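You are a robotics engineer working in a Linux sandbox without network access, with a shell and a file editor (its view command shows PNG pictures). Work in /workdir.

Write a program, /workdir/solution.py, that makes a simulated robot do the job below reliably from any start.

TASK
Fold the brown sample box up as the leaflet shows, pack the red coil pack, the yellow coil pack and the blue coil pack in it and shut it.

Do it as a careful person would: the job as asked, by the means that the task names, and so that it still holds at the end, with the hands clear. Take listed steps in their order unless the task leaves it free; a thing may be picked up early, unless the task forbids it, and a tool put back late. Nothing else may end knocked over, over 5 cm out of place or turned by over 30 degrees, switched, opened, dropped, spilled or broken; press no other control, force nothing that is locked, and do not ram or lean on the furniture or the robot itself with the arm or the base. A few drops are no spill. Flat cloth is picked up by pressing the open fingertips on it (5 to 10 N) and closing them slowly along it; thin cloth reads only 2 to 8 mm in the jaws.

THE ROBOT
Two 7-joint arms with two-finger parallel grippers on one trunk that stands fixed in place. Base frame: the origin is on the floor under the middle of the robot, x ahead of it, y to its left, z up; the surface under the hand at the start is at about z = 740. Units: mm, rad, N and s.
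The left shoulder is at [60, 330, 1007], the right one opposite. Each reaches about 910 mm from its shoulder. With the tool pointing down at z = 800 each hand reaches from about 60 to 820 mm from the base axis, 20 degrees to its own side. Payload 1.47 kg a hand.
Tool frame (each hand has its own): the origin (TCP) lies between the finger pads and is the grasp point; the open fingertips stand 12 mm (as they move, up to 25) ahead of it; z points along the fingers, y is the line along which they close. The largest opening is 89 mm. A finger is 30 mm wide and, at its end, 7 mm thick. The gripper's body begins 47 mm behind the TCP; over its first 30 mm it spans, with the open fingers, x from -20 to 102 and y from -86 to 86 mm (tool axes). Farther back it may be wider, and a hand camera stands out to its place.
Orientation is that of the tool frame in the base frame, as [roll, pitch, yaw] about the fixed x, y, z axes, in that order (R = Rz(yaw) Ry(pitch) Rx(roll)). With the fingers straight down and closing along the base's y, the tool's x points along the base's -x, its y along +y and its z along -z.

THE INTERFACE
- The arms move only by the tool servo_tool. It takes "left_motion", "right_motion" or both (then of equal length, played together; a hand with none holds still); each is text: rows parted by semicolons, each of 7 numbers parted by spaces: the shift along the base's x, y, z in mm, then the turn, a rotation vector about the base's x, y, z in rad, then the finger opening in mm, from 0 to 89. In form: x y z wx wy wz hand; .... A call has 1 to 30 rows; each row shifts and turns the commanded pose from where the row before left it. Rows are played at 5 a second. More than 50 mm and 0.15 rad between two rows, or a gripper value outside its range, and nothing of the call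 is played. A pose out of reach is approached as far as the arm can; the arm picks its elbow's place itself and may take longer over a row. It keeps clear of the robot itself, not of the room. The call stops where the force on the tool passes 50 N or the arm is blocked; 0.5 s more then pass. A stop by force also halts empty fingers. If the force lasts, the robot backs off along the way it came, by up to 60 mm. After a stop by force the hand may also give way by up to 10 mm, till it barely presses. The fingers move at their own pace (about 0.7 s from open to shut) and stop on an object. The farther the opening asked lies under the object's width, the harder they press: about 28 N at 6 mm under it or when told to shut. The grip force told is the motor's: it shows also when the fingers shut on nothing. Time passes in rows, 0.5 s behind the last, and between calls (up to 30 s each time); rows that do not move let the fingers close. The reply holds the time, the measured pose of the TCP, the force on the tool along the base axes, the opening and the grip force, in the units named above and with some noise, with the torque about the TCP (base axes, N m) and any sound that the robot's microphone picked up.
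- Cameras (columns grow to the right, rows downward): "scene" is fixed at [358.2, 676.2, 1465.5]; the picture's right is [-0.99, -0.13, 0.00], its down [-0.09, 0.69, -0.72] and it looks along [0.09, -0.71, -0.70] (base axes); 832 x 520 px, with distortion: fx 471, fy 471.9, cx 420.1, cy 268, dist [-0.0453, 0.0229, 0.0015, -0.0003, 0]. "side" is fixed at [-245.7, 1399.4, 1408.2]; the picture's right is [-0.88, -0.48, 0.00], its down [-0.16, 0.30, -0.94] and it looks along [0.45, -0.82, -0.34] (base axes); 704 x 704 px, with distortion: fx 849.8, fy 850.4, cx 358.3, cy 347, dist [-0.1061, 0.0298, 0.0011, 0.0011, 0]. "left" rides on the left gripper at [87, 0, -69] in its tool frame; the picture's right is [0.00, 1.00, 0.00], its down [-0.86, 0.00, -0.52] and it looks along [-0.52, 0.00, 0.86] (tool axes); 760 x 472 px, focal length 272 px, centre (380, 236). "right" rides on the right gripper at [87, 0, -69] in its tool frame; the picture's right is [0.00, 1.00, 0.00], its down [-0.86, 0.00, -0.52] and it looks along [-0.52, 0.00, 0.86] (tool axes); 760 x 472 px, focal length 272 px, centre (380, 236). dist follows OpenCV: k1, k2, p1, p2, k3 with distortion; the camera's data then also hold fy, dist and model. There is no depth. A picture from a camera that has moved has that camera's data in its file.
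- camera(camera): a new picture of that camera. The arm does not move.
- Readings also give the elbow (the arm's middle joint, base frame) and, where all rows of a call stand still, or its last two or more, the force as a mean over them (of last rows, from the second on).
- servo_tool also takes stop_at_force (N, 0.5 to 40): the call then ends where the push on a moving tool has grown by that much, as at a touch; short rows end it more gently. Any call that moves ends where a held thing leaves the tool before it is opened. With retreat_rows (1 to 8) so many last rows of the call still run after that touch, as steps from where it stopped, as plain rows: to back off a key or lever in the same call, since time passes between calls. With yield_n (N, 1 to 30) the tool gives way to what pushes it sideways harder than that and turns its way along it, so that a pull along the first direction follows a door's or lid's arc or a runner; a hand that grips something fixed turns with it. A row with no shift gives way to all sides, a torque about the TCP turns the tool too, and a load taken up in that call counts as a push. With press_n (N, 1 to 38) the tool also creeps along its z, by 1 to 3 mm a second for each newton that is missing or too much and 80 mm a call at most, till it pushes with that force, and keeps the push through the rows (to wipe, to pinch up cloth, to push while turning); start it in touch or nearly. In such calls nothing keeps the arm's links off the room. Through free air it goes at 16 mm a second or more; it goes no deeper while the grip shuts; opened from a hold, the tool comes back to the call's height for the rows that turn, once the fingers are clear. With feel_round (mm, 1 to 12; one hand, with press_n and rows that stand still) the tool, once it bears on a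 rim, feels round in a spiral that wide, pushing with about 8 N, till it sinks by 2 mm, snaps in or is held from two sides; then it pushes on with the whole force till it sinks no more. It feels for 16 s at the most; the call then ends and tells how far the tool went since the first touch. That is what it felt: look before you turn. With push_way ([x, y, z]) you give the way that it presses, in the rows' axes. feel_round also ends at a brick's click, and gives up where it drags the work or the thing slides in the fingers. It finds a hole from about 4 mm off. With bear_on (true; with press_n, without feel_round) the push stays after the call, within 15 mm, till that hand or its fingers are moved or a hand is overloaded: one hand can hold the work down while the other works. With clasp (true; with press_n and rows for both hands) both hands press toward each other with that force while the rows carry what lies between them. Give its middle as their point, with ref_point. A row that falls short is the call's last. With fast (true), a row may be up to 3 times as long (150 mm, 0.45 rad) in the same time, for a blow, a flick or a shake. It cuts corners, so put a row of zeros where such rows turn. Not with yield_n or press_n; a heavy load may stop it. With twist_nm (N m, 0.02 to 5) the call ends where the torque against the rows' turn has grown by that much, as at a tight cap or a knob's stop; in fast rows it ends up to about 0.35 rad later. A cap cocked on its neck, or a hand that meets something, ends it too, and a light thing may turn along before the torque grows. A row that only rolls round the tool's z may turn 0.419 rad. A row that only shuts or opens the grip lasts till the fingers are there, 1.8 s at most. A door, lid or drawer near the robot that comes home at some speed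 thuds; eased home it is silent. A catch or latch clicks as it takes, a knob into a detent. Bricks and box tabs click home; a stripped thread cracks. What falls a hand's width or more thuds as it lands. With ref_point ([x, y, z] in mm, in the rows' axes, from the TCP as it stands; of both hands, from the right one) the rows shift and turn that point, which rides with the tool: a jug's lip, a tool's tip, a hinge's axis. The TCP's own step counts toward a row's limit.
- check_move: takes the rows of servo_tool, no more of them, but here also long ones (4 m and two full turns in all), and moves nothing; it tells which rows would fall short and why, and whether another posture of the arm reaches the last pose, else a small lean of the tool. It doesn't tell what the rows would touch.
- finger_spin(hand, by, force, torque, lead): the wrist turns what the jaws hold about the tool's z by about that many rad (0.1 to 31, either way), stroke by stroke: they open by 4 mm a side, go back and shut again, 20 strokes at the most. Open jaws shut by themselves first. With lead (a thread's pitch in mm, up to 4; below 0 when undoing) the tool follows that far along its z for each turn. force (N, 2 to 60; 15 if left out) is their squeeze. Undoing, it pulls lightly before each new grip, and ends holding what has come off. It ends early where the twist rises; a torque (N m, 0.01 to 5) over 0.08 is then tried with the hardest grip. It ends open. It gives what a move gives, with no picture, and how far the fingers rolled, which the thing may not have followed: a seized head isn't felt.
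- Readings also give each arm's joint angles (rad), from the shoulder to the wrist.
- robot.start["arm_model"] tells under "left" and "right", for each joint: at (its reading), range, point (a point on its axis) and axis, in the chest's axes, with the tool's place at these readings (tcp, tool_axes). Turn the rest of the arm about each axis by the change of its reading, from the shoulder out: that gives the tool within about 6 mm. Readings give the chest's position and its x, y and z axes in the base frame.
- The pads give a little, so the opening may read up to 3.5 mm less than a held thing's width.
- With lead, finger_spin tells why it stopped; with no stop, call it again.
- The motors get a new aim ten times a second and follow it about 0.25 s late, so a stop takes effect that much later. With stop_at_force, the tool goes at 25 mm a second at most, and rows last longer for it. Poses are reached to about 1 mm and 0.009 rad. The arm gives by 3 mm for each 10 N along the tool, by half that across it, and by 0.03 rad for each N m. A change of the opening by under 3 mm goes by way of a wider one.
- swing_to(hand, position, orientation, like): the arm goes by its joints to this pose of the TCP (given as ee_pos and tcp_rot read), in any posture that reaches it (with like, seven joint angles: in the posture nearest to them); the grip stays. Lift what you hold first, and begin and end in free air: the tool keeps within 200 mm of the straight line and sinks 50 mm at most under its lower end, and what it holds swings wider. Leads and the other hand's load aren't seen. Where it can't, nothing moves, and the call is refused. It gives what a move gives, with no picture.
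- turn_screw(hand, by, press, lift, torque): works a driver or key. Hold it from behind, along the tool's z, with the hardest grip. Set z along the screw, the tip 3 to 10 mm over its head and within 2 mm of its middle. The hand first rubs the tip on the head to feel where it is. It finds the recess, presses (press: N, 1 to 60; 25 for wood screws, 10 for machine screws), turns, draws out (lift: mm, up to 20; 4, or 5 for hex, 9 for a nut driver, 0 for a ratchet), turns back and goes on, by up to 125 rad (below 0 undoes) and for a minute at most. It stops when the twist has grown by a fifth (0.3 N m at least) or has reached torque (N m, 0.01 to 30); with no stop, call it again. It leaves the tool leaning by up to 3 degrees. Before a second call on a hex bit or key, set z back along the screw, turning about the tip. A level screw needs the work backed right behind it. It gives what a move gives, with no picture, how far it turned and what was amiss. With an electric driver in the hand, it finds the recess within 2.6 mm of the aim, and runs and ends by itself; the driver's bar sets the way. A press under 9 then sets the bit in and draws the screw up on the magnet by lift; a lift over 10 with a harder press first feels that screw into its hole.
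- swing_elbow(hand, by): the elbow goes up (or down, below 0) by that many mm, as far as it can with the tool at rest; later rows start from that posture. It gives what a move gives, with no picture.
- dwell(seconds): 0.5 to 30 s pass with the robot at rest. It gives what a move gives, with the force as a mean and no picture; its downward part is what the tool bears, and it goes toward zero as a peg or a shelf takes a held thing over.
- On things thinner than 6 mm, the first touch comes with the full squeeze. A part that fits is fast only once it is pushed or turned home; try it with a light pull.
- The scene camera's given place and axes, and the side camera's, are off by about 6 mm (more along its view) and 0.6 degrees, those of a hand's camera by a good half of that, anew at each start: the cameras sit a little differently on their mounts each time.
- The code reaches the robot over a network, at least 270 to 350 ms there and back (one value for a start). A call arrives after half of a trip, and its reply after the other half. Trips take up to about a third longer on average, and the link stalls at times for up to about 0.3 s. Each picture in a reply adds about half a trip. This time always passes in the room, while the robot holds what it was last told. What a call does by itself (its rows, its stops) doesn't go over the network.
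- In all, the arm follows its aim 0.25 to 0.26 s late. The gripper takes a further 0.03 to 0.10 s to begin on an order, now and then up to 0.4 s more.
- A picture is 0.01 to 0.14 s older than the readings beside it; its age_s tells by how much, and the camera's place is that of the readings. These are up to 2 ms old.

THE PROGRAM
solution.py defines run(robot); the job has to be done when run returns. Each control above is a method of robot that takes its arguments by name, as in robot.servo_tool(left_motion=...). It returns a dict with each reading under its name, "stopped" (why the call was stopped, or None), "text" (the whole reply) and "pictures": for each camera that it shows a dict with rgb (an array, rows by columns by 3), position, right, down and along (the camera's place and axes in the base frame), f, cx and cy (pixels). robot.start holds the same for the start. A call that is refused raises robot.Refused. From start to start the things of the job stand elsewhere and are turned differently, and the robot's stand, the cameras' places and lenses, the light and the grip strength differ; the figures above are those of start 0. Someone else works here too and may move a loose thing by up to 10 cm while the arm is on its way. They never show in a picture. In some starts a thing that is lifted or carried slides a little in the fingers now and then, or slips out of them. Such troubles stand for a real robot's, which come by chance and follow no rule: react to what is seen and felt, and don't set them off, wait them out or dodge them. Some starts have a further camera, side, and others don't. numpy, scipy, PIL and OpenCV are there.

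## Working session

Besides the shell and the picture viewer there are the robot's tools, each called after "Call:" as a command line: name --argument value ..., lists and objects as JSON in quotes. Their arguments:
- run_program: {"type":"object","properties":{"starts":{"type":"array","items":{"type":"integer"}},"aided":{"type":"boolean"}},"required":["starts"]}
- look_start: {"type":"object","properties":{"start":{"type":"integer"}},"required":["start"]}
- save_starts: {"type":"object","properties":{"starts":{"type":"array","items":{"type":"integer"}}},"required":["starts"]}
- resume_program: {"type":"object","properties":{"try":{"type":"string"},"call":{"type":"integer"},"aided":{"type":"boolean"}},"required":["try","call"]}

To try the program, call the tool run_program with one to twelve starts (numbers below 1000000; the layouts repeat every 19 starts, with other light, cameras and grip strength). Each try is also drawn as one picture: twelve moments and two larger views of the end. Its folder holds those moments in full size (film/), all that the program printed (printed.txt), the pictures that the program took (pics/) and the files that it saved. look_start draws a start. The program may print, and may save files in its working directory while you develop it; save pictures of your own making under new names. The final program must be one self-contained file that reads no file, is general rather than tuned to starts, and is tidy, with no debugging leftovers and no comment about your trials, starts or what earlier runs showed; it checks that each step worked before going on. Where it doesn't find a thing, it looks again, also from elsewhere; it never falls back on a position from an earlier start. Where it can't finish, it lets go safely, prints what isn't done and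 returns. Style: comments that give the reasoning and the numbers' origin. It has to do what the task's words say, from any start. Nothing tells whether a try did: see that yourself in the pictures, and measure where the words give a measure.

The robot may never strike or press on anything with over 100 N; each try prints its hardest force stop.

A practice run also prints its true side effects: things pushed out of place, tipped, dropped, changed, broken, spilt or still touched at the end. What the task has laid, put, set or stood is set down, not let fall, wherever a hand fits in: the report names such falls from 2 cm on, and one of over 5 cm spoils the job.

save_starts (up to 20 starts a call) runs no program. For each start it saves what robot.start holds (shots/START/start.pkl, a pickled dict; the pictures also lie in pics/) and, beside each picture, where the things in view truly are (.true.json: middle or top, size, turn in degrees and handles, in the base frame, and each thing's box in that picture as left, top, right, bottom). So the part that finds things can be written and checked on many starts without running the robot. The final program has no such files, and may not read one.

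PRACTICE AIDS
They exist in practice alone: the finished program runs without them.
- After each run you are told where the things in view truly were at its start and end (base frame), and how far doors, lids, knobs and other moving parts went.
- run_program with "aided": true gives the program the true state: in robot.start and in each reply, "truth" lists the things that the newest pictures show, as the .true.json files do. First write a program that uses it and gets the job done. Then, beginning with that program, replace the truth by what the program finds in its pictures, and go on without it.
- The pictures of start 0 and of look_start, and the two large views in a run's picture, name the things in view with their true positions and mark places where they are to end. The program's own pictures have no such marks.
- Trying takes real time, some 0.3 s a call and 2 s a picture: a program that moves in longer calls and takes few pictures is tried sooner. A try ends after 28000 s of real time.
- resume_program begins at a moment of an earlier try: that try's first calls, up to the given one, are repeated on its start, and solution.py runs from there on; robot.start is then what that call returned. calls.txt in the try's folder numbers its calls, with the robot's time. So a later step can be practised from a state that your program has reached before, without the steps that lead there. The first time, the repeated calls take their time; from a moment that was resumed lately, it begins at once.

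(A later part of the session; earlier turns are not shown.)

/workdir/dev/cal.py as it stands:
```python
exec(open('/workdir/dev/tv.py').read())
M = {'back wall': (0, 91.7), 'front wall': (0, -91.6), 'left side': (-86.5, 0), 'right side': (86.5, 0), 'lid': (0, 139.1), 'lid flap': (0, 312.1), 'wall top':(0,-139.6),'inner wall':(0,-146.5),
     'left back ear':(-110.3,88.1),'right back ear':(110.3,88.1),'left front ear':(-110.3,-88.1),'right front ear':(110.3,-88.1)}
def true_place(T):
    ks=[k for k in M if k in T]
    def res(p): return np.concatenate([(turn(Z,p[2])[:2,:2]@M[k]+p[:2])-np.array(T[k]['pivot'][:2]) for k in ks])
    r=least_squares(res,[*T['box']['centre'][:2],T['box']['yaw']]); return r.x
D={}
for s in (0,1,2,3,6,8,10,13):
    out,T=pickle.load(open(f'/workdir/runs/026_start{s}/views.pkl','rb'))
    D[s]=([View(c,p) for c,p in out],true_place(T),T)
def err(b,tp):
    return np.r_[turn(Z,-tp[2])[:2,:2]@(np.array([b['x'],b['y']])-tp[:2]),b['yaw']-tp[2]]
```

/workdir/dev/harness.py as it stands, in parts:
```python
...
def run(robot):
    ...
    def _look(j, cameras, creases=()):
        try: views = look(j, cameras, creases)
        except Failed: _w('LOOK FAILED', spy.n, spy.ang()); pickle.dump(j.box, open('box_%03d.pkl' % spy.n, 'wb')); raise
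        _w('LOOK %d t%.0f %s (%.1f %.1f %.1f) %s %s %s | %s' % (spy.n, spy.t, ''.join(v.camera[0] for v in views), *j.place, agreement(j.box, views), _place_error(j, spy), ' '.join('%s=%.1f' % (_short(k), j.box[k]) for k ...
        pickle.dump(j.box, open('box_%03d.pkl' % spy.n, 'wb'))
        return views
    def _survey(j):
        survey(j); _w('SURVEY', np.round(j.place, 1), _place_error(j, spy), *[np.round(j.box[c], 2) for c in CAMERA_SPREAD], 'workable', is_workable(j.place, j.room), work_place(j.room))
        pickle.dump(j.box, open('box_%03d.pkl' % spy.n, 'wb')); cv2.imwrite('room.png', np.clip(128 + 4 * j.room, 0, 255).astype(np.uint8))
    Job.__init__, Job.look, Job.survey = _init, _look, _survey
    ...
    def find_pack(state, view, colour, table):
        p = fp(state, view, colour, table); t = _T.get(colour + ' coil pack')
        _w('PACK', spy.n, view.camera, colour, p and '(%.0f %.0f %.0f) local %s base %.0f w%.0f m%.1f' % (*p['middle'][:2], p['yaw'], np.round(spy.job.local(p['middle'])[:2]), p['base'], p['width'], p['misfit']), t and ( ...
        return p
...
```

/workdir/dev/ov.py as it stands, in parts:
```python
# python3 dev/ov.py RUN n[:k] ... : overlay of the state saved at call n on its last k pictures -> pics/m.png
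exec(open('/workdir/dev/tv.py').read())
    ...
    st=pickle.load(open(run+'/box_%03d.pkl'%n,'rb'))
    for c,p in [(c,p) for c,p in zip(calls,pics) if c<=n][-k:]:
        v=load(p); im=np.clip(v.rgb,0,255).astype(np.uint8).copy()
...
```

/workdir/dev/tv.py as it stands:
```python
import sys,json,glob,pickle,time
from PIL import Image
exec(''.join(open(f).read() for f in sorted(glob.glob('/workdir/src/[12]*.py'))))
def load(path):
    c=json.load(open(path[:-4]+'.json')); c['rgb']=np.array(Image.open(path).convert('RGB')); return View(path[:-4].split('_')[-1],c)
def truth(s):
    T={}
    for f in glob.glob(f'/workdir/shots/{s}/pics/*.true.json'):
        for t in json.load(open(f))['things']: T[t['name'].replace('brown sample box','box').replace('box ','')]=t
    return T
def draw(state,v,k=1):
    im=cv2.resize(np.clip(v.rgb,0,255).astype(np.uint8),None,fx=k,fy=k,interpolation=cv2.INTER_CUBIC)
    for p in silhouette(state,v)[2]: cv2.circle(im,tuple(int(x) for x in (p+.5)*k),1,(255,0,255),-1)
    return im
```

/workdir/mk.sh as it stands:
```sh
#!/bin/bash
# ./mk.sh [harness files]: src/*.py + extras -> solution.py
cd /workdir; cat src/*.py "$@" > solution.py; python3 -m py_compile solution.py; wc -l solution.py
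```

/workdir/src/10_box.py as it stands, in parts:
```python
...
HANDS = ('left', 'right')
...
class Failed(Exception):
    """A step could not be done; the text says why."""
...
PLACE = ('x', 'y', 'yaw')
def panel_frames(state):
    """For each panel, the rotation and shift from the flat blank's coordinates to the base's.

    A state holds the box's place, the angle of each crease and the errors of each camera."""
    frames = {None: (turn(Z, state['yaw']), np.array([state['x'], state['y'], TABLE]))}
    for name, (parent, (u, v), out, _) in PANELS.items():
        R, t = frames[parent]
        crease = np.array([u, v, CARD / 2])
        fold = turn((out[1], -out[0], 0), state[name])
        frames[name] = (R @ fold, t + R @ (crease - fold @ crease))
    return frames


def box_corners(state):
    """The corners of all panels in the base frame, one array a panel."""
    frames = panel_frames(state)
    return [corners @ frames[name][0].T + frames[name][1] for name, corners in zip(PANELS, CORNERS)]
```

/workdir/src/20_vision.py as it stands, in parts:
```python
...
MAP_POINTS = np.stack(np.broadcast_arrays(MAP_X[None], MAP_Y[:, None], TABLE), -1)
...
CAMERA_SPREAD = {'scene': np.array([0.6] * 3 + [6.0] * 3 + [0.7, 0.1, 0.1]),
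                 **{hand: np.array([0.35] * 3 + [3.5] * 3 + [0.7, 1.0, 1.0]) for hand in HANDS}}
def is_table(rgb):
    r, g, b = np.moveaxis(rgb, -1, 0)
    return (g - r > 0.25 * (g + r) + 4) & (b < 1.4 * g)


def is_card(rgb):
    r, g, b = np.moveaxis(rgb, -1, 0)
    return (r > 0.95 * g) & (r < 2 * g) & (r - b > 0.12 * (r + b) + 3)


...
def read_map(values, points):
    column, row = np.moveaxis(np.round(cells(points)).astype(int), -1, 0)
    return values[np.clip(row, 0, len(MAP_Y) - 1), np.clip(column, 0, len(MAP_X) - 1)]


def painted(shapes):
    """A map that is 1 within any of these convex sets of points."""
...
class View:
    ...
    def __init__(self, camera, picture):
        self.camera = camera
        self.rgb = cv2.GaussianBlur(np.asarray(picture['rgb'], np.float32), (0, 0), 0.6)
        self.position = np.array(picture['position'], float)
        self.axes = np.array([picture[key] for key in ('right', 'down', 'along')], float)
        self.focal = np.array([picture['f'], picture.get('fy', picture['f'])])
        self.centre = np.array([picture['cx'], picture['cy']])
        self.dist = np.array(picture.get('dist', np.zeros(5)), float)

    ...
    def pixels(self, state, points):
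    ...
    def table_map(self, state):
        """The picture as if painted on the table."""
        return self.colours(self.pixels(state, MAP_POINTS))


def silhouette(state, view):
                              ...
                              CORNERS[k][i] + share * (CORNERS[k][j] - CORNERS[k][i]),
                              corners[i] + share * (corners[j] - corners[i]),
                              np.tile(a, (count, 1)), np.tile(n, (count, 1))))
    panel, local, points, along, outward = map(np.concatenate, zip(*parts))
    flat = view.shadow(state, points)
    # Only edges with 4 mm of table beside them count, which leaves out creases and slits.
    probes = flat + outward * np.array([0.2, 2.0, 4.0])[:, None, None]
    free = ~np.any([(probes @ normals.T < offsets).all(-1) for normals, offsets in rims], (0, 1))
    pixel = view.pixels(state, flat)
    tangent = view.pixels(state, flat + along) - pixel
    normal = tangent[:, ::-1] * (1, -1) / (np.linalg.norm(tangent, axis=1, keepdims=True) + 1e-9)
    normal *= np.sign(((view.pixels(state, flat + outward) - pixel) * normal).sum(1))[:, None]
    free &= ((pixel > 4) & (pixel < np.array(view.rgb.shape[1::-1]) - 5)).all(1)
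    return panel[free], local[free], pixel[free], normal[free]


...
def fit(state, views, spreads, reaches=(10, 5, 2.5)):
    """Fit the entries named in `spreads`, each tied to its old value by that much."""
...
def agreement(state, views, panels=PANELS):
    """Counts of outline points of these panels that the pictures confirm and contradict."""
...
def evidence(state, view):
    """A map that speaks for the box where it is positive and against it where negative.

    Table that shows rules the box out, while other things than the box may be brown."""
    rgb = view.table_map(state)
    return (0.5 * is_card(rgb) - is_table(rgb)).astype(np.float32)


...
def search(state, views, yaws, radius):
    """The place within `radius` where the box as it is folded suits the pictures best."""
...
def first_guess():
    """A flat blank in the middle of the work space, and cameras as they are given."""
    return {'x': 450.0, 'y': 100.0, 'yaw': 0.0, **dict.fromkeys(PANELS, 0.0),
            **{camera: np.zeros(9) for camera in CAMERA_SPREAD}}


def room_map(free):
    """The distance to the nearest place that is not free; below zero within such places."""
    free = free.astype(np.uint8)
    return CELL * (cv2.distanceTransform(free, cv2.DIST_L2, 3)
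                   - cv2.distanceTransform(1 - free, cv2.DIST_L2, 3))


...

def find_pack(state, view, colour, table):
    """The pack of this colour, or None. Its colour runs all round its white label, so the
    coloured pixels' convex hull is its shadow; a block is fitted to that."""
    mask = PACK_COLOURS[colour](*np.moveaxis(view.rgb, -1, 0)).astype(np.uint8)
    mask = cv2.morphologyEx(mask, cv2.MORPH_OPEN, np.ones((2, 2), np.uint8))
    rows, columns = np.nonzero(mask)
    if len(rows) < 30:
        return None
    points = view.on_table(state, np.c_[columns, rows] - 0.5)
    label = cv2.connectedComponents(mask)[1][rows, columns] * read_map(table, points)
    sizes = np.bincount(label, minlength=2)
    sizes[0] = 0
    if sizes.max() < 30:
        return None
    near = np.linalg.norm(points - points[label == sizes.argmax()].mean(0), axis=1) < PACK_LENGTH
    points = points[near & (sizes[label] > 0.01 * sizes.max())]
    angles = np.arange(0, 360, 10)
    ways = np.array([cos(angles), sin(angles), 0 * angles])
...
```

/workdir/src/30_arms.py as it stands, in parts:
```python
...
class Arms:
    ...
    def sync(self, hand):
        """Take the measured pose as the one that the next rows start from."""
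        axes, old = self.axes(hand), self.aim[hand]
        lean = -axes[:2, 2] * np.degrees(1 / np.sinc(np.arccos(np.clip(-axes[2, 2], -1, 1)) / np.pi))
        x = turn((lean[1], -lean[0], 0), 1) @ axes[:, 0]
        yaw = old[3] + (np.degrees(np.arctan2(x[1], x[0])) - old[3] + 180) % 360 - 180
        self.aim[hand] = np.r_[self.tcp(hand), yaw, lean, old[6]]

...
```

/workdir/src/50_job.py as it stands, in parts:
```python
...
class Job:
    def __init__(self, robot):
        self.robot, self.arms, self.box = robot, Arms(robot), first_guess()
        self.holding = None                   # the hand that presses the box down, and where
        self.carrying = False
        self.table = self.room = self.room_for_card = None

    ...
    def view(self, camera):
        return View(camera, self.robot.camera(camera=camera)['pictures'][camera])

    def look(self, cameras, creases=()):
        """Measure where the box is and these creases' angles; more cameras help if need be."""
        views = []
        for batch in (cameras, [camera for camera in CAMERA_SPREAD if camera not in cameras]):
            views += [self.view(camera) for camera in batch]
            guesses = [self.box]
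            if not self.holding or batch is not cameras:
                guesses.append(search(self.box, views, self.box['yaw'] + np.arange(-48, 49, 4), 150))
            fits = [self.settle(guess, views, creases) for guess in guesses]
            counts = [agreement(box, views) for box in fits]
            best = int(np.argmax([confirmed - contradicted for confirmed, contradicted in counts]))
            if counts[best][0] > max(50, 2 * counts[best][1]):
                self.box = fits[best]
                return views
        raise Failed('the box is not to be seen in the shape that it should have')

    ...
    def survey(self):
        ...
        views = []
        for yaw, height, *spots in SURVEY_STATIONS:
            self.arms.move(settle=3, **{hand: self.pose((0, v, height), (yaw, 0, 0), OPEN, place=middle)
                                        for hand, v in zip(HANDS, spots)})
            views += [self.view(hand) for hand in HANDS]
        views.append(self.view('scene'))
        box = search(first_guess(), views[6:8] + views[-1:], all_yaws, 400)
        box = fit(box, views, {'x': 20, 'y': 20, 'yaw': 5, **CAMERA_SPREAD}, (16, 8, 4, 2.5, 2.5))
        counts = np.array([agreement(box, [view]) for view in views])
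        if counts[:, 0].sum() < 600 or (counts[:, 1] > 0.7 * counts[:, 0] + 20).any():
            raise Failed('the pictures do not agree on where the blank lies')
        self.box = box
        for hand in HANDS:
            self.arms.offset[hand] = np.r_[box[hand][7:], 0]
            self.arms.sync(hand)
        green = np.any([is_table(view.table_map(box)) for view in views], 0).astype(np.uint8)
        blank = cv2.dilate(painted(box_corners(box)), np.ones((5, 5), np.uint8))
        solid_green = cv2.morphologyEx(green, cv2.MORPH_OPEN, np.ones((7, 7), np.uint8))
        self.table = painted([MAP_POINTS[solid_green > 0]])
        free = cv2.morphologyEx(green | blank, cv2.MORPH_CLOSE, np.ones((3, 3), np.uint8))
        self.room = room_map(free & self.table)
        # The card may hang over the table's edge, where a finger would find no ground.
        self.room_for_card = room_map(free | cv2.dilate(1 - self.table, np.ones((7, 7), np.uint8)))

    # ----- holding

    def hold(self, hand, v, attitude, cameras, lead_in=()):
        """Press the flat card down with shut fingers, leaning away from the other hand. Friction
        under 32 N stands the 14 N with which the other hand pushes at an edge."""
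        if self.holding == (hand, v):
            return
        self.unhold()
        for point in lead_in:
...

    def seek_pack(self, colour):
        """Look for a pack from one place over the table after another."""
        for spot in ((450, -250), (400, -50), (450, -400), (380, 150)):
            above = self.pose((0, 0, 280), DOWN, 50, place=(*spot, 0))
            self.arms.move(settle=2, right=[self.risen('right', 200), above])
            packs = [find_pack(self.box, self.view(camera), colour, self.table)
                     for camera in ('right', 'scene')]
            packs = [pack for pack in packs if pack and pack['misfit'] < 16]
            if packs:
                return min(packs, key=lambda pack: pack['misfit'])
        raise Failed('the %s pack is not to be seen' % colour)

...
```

View /workdir/pics/m.png

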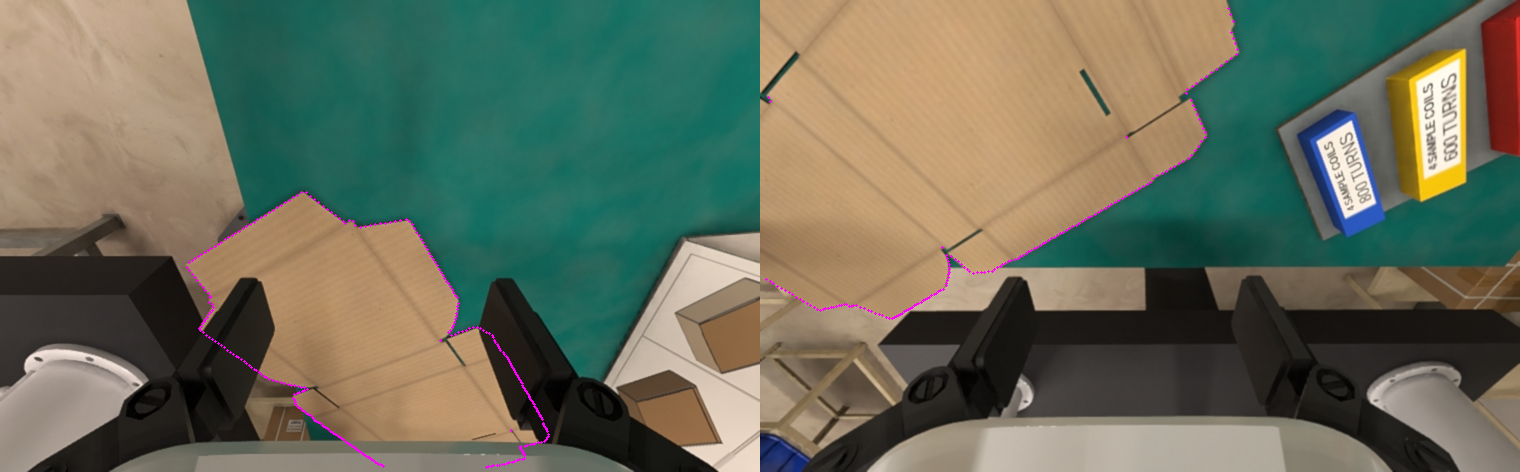

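```bash
cd /workdir; cat > dev/ed.py <<'E'
def sub(p, *pairs):
    s = open(p).read()
    for a, b in pairs:
        assert s.count(a) == 1, (p, s.count(a), a)
        s = s.replace(a, b)
    open(p, 'w').write(s)
def between(p, a, b):
    s = open(p).read(); i = s.index(a); return s[i:s.index(b, i)]
E
python3 - <<'E'
exec(open('/workdir/dev/ed.py').read())
sub('src/10_box.py', ("A state holds the box's place, the angle of each crease and the errors of each camera.", "A state holds the box's place, its creases' angles, the cameras' errors and the table's map."))
sub('src/20_vision.py',
 ("0.12 * (r + b) + 3)", "0.12 * (r + b) + 7)"),
 ("        self.position = np.array(picture['position'], float)\n", "        if camera in HANDS:\n            self.rgb[int(0.86 * len(self.rgb)):] = 0          # the gripper's own body\n        self.position = np.array(picture['position'], float)\n"),
 ("    pixel = view.pixels(state, flat)\n    tangent", "    free &= read_map(state['table'], probes[-1]) > 0\n    pixel = view.pixels(state, flat)\n    tangent"),
 ("return (0.5 * is_card(rgb) - is_table(rgb)).astype(np.float32)", "return ((0.5 * is_card(rgb) - is_table(rgb)) * state['table']).astype(np.float32)"),
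 ('"""A flat blank in the middle of the work space, and cameras as they are given."""', '"""A flat blank in the middle of an endless table, and cameras as they are given."""'),
 ("            **{camera: np.zeros(9) for camera in CAMERA_SPREAD}}", "            **{camera: np.zeros(9) for camera in CAMERA_SPREAD},\n            'table': np.ones(MAP_POINTS.shape[:2], np.uint8)}"),
 ("def find_pack(state, view, colour, table):", "def find_pack(state, view, colour):"),
 ("read_map(table, points)", "read_map(state['table'], points)"))
p='src/50_job.py'
sub(p, (between(p, "        counts = np.array([agreement(box, [view])", "    # ----- holding"), '''        green = np.any([is_table(view.table_map(box)) for view in views], 0).astype(np.uint8)
        solid_green = cv2.morphologyEx(green, cv2.MORPH_OPEN, np.ones((7, 7), np.uint8))
        box['table'] = table = painted([MAP_POINTS[solid_green > 0]])
        counts = np.array([agreement(box, [view]) for view in views])
        if counts[:, 0].sum() < 600 or (counts[:, 1] > 0.5 * counts[:, 0] + 20).any():
            raise Failed('the pictures do not agree on where the blank lies')
        self.box = box
        for hand in HANDS:
            self.arms.offset[hand] = np.r_[box[hand][7:], 0]
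            self.arms.sync(hand)
        blank = cv2.dilate(painted(box_corners(box)), np.ones((5, 5), np.uint8))
        free = cv2.morphologyEx(green | blank, cv2.MORPH_CLOSE, np.ones((3, 3), np.uint8))
        self.room = room_map(free & table)
        # The card may hang over the table's edge, where a finger would find no ground.
        self.room_for_card = room_map(free | cv2.dilate(1 - table, np.ones((7, 7), np.uint8)))

'''), ("self.table = self.room = self.room_for_card = None", "self.room = self.room_for_card = None"))
s=open(p).read().replace(", colour, self.table)", ", colour)"); open(p,'w').write(s)
s=open('dev/harness.py').read().replace("def find_pack(state, view, colour, table)","def find_pack(state, view, colour)").replace("fp(state, view, colour, table)","fp(state, view, colour)").replace("pickle.dump(j.box,","pickle.dump({k: v for k, v in j.box.items() if k != 'table'},").replace("cv2.imwrite('room.png'","cv2.imwrite('table.png', j.box['table'] * 255); cv2.imwrite('room.png'")
open('dev/harness.py','w').write(s)
s=open('dev/ov.py').read().replace("    for c,p in [(c,p)","    st['table']=cv2.imread(run+'/table.png',0)//255\n    for c,p in [(c,p)"); open('dev/ov.py','w').write(s)
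E
cat > /tmp/a.py <<'E'
exec(open('/workdir/dev/cal.py').read())
S={s:d[0] for s,d in D.items()}
for s in (5,3,8,10):
    run='/workdir/runs/027_start%d'%s
    S[100+s]=[load(p) for p in [p for p in sorted(glob.glob(run+'/pics/*.png'),key=lambda p:int(p.split('/')[-1].split('_')[0])) if not p.split('/')[-1].startswith('000')][:13]]
ims=[]
for s,views in S.items():
    box = search(first_guess(), (views[6:8] if s>=100 else views[2:4]) + views[-1:], np.arange(-180,180,4.), 400)
    box = fit(box, views, {'x': 20, 'y': 20, 'yaw': 5, **CAMERA_SPREAD}, (16, 8, 4, 2.5, 2.5))
    green = np.any([is_table(view.table_map(box)) for view in views], 0).astype(np.uint8)
    solid_green = cv2.morphologyEx(green, cv2.MORPH_OPEN, np.ones((7, 7), np.uint8))
    box['table'] = table = painted([MAP_POINTS[solid_green > 0]])
    print(s,np.round([box[k] for k in PLACE],1),' '.join('%d/%d'%agreement(box,[v]) for v in views))
    ims.append(cv2.resize(np.dstack([table*120,green*255,painted(box_corners(box))*255]).astype(np.uint8),None,fx=.6,fy=.6,interpolation=cv2.INTER_AREA))
Image.fromarray(np.vstack([np.hstack(ims[:6]),np.hstack(ims[6:])])).save('pics/m.png')
E
python3 /tmp/a.py
```

```text
0 [400.8  11.9  -7.1] 201/0 374/5 207/1 185/2 381/0 147/0 166/1 175/1 168/1 174/1 184/0 190/1 275/4
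1 [414.3 153.1 -31. ] 171/0 297/1 146/0 171/1 328/1 135/1 164/0 170/2 108/0 178/1 133/0 182/1 302/2
2 [420.5 193.6  14.7] 145/1 346/3 204/1 164/2 312/7 152/0 139/4 207/0 169/0 182/1 143/0 190/1 234/2
3 [470.9 227.5  30.5] 110/1 291/1 135/0 93/1 242/2 153/1 87/1 186/1 102/0 133/0 111/1 200/0 215/1
6 [419.9 109.9 -14. ] 187/1 358/3 179/2 191/2 370/4 151/1 159/1 187/1 128/1 180/1 173/0 185/3 81/0
8 [465.3 136.9 -13.6] 200/0 304/4 162/0 138/1 347/1 133/0 175/0 184/3 122/0 155/1 178/1 204/2 336/0
10 [549.4  42.5  29.2] 179/0 353/1 159/1 132/1 320/2 151/1 182/2 172/1 109/0 157/0 157/0 192/0 340/7
13 [436.3 199.4 -13.1] 192/0 330/4 171/0 175/2 352/3 151/0 159/0 189/0 131/0 179/1 174/0 217/3 313/2
105 [469.1 231.1  31. ] 106/1 280/5 104/1 200/3 101/0 133/0 135/1 91/1 83/0 180/1 231/2 150/1 133/3
103 [471.1 227.5  30.6] 112/1 291/1 112/0 193/1 101/0 132/0 134/0 90/1 89/2 188/1 242/1 153/1 64/3
108 [465.4 137.  -13.5] 199/0 311/3 176/0 208/2 115/0 156/1 165/0 159/1 175/0 189/1 349/1 140/0 367/0
110 [549.6  42.7  29.2] 180/0 349/1 158/0 187/1 109/0 157/0 162/1 132/1 177/0 165/1 326/2 150/1 354/7
```

View /workdir/pics/m.png

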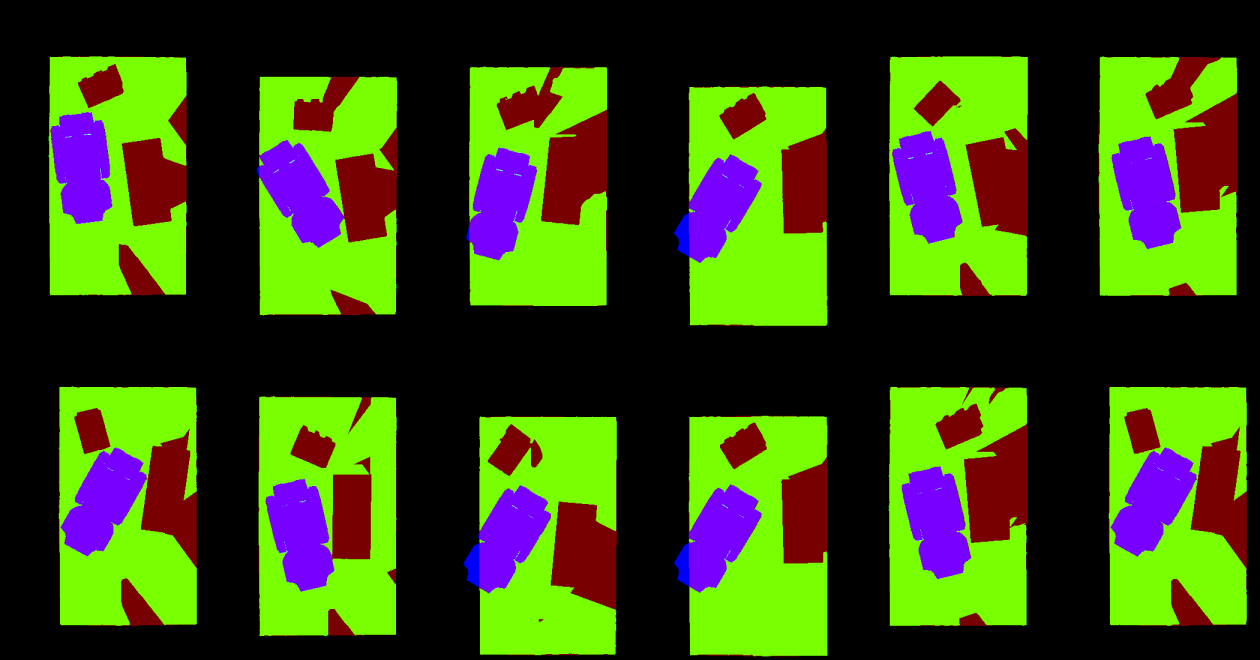

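```bash
cd /workdir; cat > dev/sum.py <<'E'
# python3 dev/sum.py RUNPREFIX : near-failures of each try
import sys,glob,re
for d in sorted(glob.glob('/workdir/runs/'+sys.argv[1]+'*')):
    L=open(d+'/log.txt').read().split('\n'); print('==',d.split('/')[-1],[l for l in L if l.startswith('END')])
    meas=[]; worst=[]; big=[]
    for l in L:
        if l.startswith(('FAILED','Traceback','LOOK FAILED')): print('  ',l[:150])
        m=re.match(r'LOOK (\d+) t\d+ (\w+) \((.*?)\) \((\d+), (\d+)\) (err u(\S+) v(\S+) yaw\S+)? ?(.*?) ?\| ?(.*)',l)
        if m:
            tr=dict(x.split('=') for x in m[10].split()); a={'rw':'rlw','lw':'llw','flap':'lf'}
            for x in m[9].split():
                k,v=x.split('='); t=tr.get(a.get(k,k))
                if abs(float(v))>3 or t: meas.append('%s%.0f%s'%(k,float(v),'(%s)'%t if t and abs(float(t)-float(v))>3 else ''))
            if int(m[5])>0.2*int(m[4]) or int(m[4])<90 or (m[7] and max(abs(float(m[7])),abs(float(m[8])))>2.6): worst.append('%s%s:%s/%s,%s,%s'%(m[1],m[2],m[4],m[5],m[7],m[8]))
        m=re.match(r'  (\d+) t\d+ (\w+):\d+ (.*)',l)
        if m:
            if '! ' in l and not re.search('changed by as much|heard: click|pressed|bears|press',l): big.append('%s %s %s'%(m[1],m[2],l.split('! ')[1][:70]))
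            F=[sum(float(x)**2 for x in f.split(','))**.5 for f in re.findall(r'F\((.*?)\)',l)]
            if F and max(F)>38: big.append('%s %s F%.0f'%(m[1],m[2],max(F)))
    print('   ',' '.join(meas)); print('    weak looks:',' '.join(worst))
    for b in big: print('    ',b)
E
python3 dev/sum.py 027; ./mk.sh dev/harness.py
```

```text
== 027_start10 ['END t=940 fw=89 iw=92 lfe=90 llw=88 ls=90 lid=95 lf=85 rfe=90 rlw=88 rs=90 wt=87']
    rs21 rs82 rfe-9 ls19 ls88 lfe-34 rs86 rfe89(85) ls89 lfe88 fw3 fw14 fw49 fw88 lbe-34 rbe-9 rs91 rbe89(84) ls91 lbe88(84) floor36 rw20 rw86 lw19 lw91 flap16(20) flap67 floor36 bw34 bw35 lid-0 bw35 bw49 lid30 bw87 lid91(95)
    weak looks: 193lrs:391/116,0.5,-0.5
     172 turn_inner_wall_down stopped in row 3 (right hand): the held thing left the tool; the comma
     428 shut_lid stopped in row 3 (left hand): the held thing left the tool; the comman
== 027_start3 ['END t=976 fw=89 iw=94 lfe=90 llw=88 ls=90 lid=94 lf=86 rfe=90 rlw=88 rs=90 wt=86']
   FAILED the pictures do not agree on where the blank lies
    rs22 rs86 rfe-10 ls21 ls85 lfe-32 rs87 rfe90(83) ls89 lfe90(84) fw10 fw22 fw48 fw89 lbe-32 rbe-10 rs91 rbe90(84) ls91 lbe87(83) floor36 rw22 rw86 lw21 lw87 flap17(20) flap67 floor36 bw33 bw34 lid-1 bw34 bw49 lid30 bw89 lid89(94)
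    weak looks: 46lr:226/73,-0.7,1.2 217lrs:391/145,-0.4,-0.1
     196 turn_inner_wall_down stopped in row 3 (right hand): the held thing left the tool; the comma
== 027_start5 ['END t=185 ']
   FAILED the pictures do not agree on where the blank lies
   FAILED the pictures do not agree on where the blank lies
   FAILED the pictures do not agree on where the blank lies
   FAILED the pictures do not agree on where the blank lies
    
    weak looks: 
== 027_start8 ['END t=905 fw=89 iw=92 lfe=90 llw=88 ls=90 lid=95 lf=85 rfe=90 rlw=88 rs=90 wt=87']
    rs21 rs84 rfe-12 ls20 ls84 lfe-36 rs87 rfe91(85) ls92 lfe90(85) fw5 fw16 fw48 fw89 lbe-36 rbe-12 rs90 rbe90(83) ls91 lbe88(84) floor36 rw22 rw87 lw20 lw90 flap15(20) flap68 floor36 bw33 bw34 lid-1 bw35 bw50 lid29 bw88 lid90(95)
    weak looks: 192lrs:462/116,0.3,0.1
     168 turn_inner_wall_down stopped in row 3 (right hand): the held thing left the tool; the comma
     170 turn_inner_wall_down stopped in row 3 (right hand): the held thing left the tool; the comma
     424 shut_lid stopped in row 3 (left hand): the held thing left the tool; the comman
1484 solution.py
```

```bash
cd /workdir; python3 -c "
import cv2,numpy as np
cv2.imwrite('runs/027_start8/table.png',np.full((550,350),255,np.uint8))"; python3 dev/ov.py 027_start8 192:3; grep -n "LOOK 1[789]" runs/027_start8/log.txt | cut -c1-200
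```

```text
87 87
166:LOOK 182 t367 r (418.2 128.4 0.1) (182, 5) err u-2.1 v0.8 yaw0.1 fw=89.0 | fw=90 iw=101 lbe=-35 lfe=90 ls=90 rbe=-11 rfe=90 rs=89 wt=78
174:LOOK 192 t381 lrs (420.9 127.6 0.4) (462, 116) err u0.3 v0.1 yaw0.4  | fw=89 iw=90 lbe=-35 lfe=90 ls=90 rbe=-11 rfe=90 rs=89 wt=89
```

View /workdir/pics/m.png

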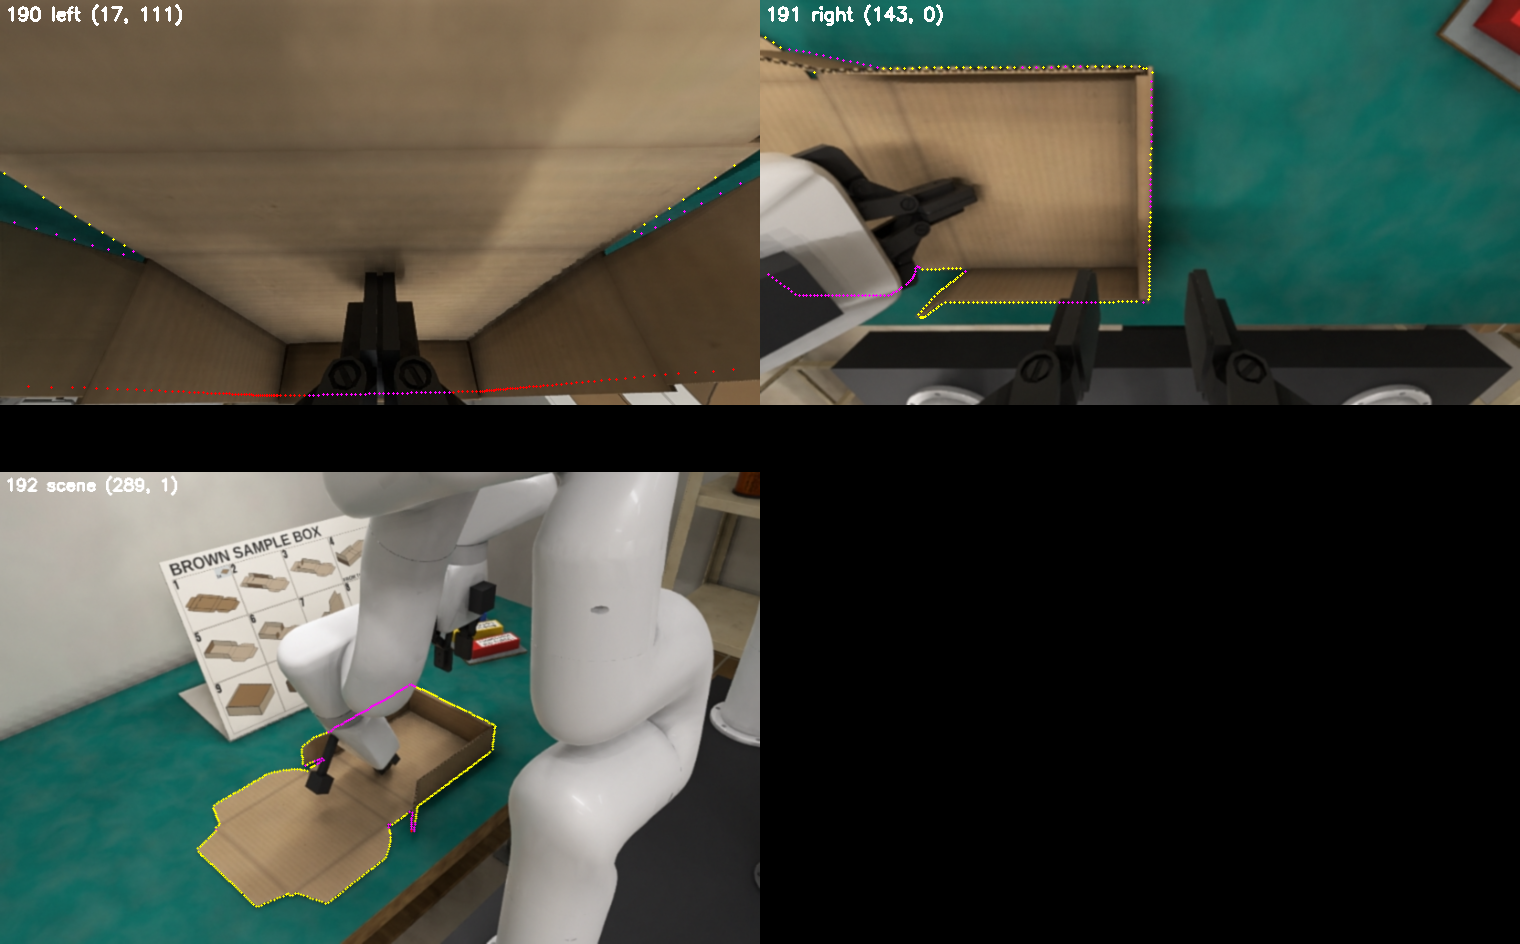

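```bash
cd /workdir; python3 - <<'E'
exec(open('/workdir/dev/ed.py').read())
sub('src/50_job.py', ("            views += [self.view(camera) for camera in batch]\n", "            # The camera of a hand that holds the card down is too low to see an outline.\n            views += [self.view(camera) for camera in batch if camera not in (self.holding or ())]\n"))
E
./mk.sh dev/harness.py
```

```text
1485 solution.py
```

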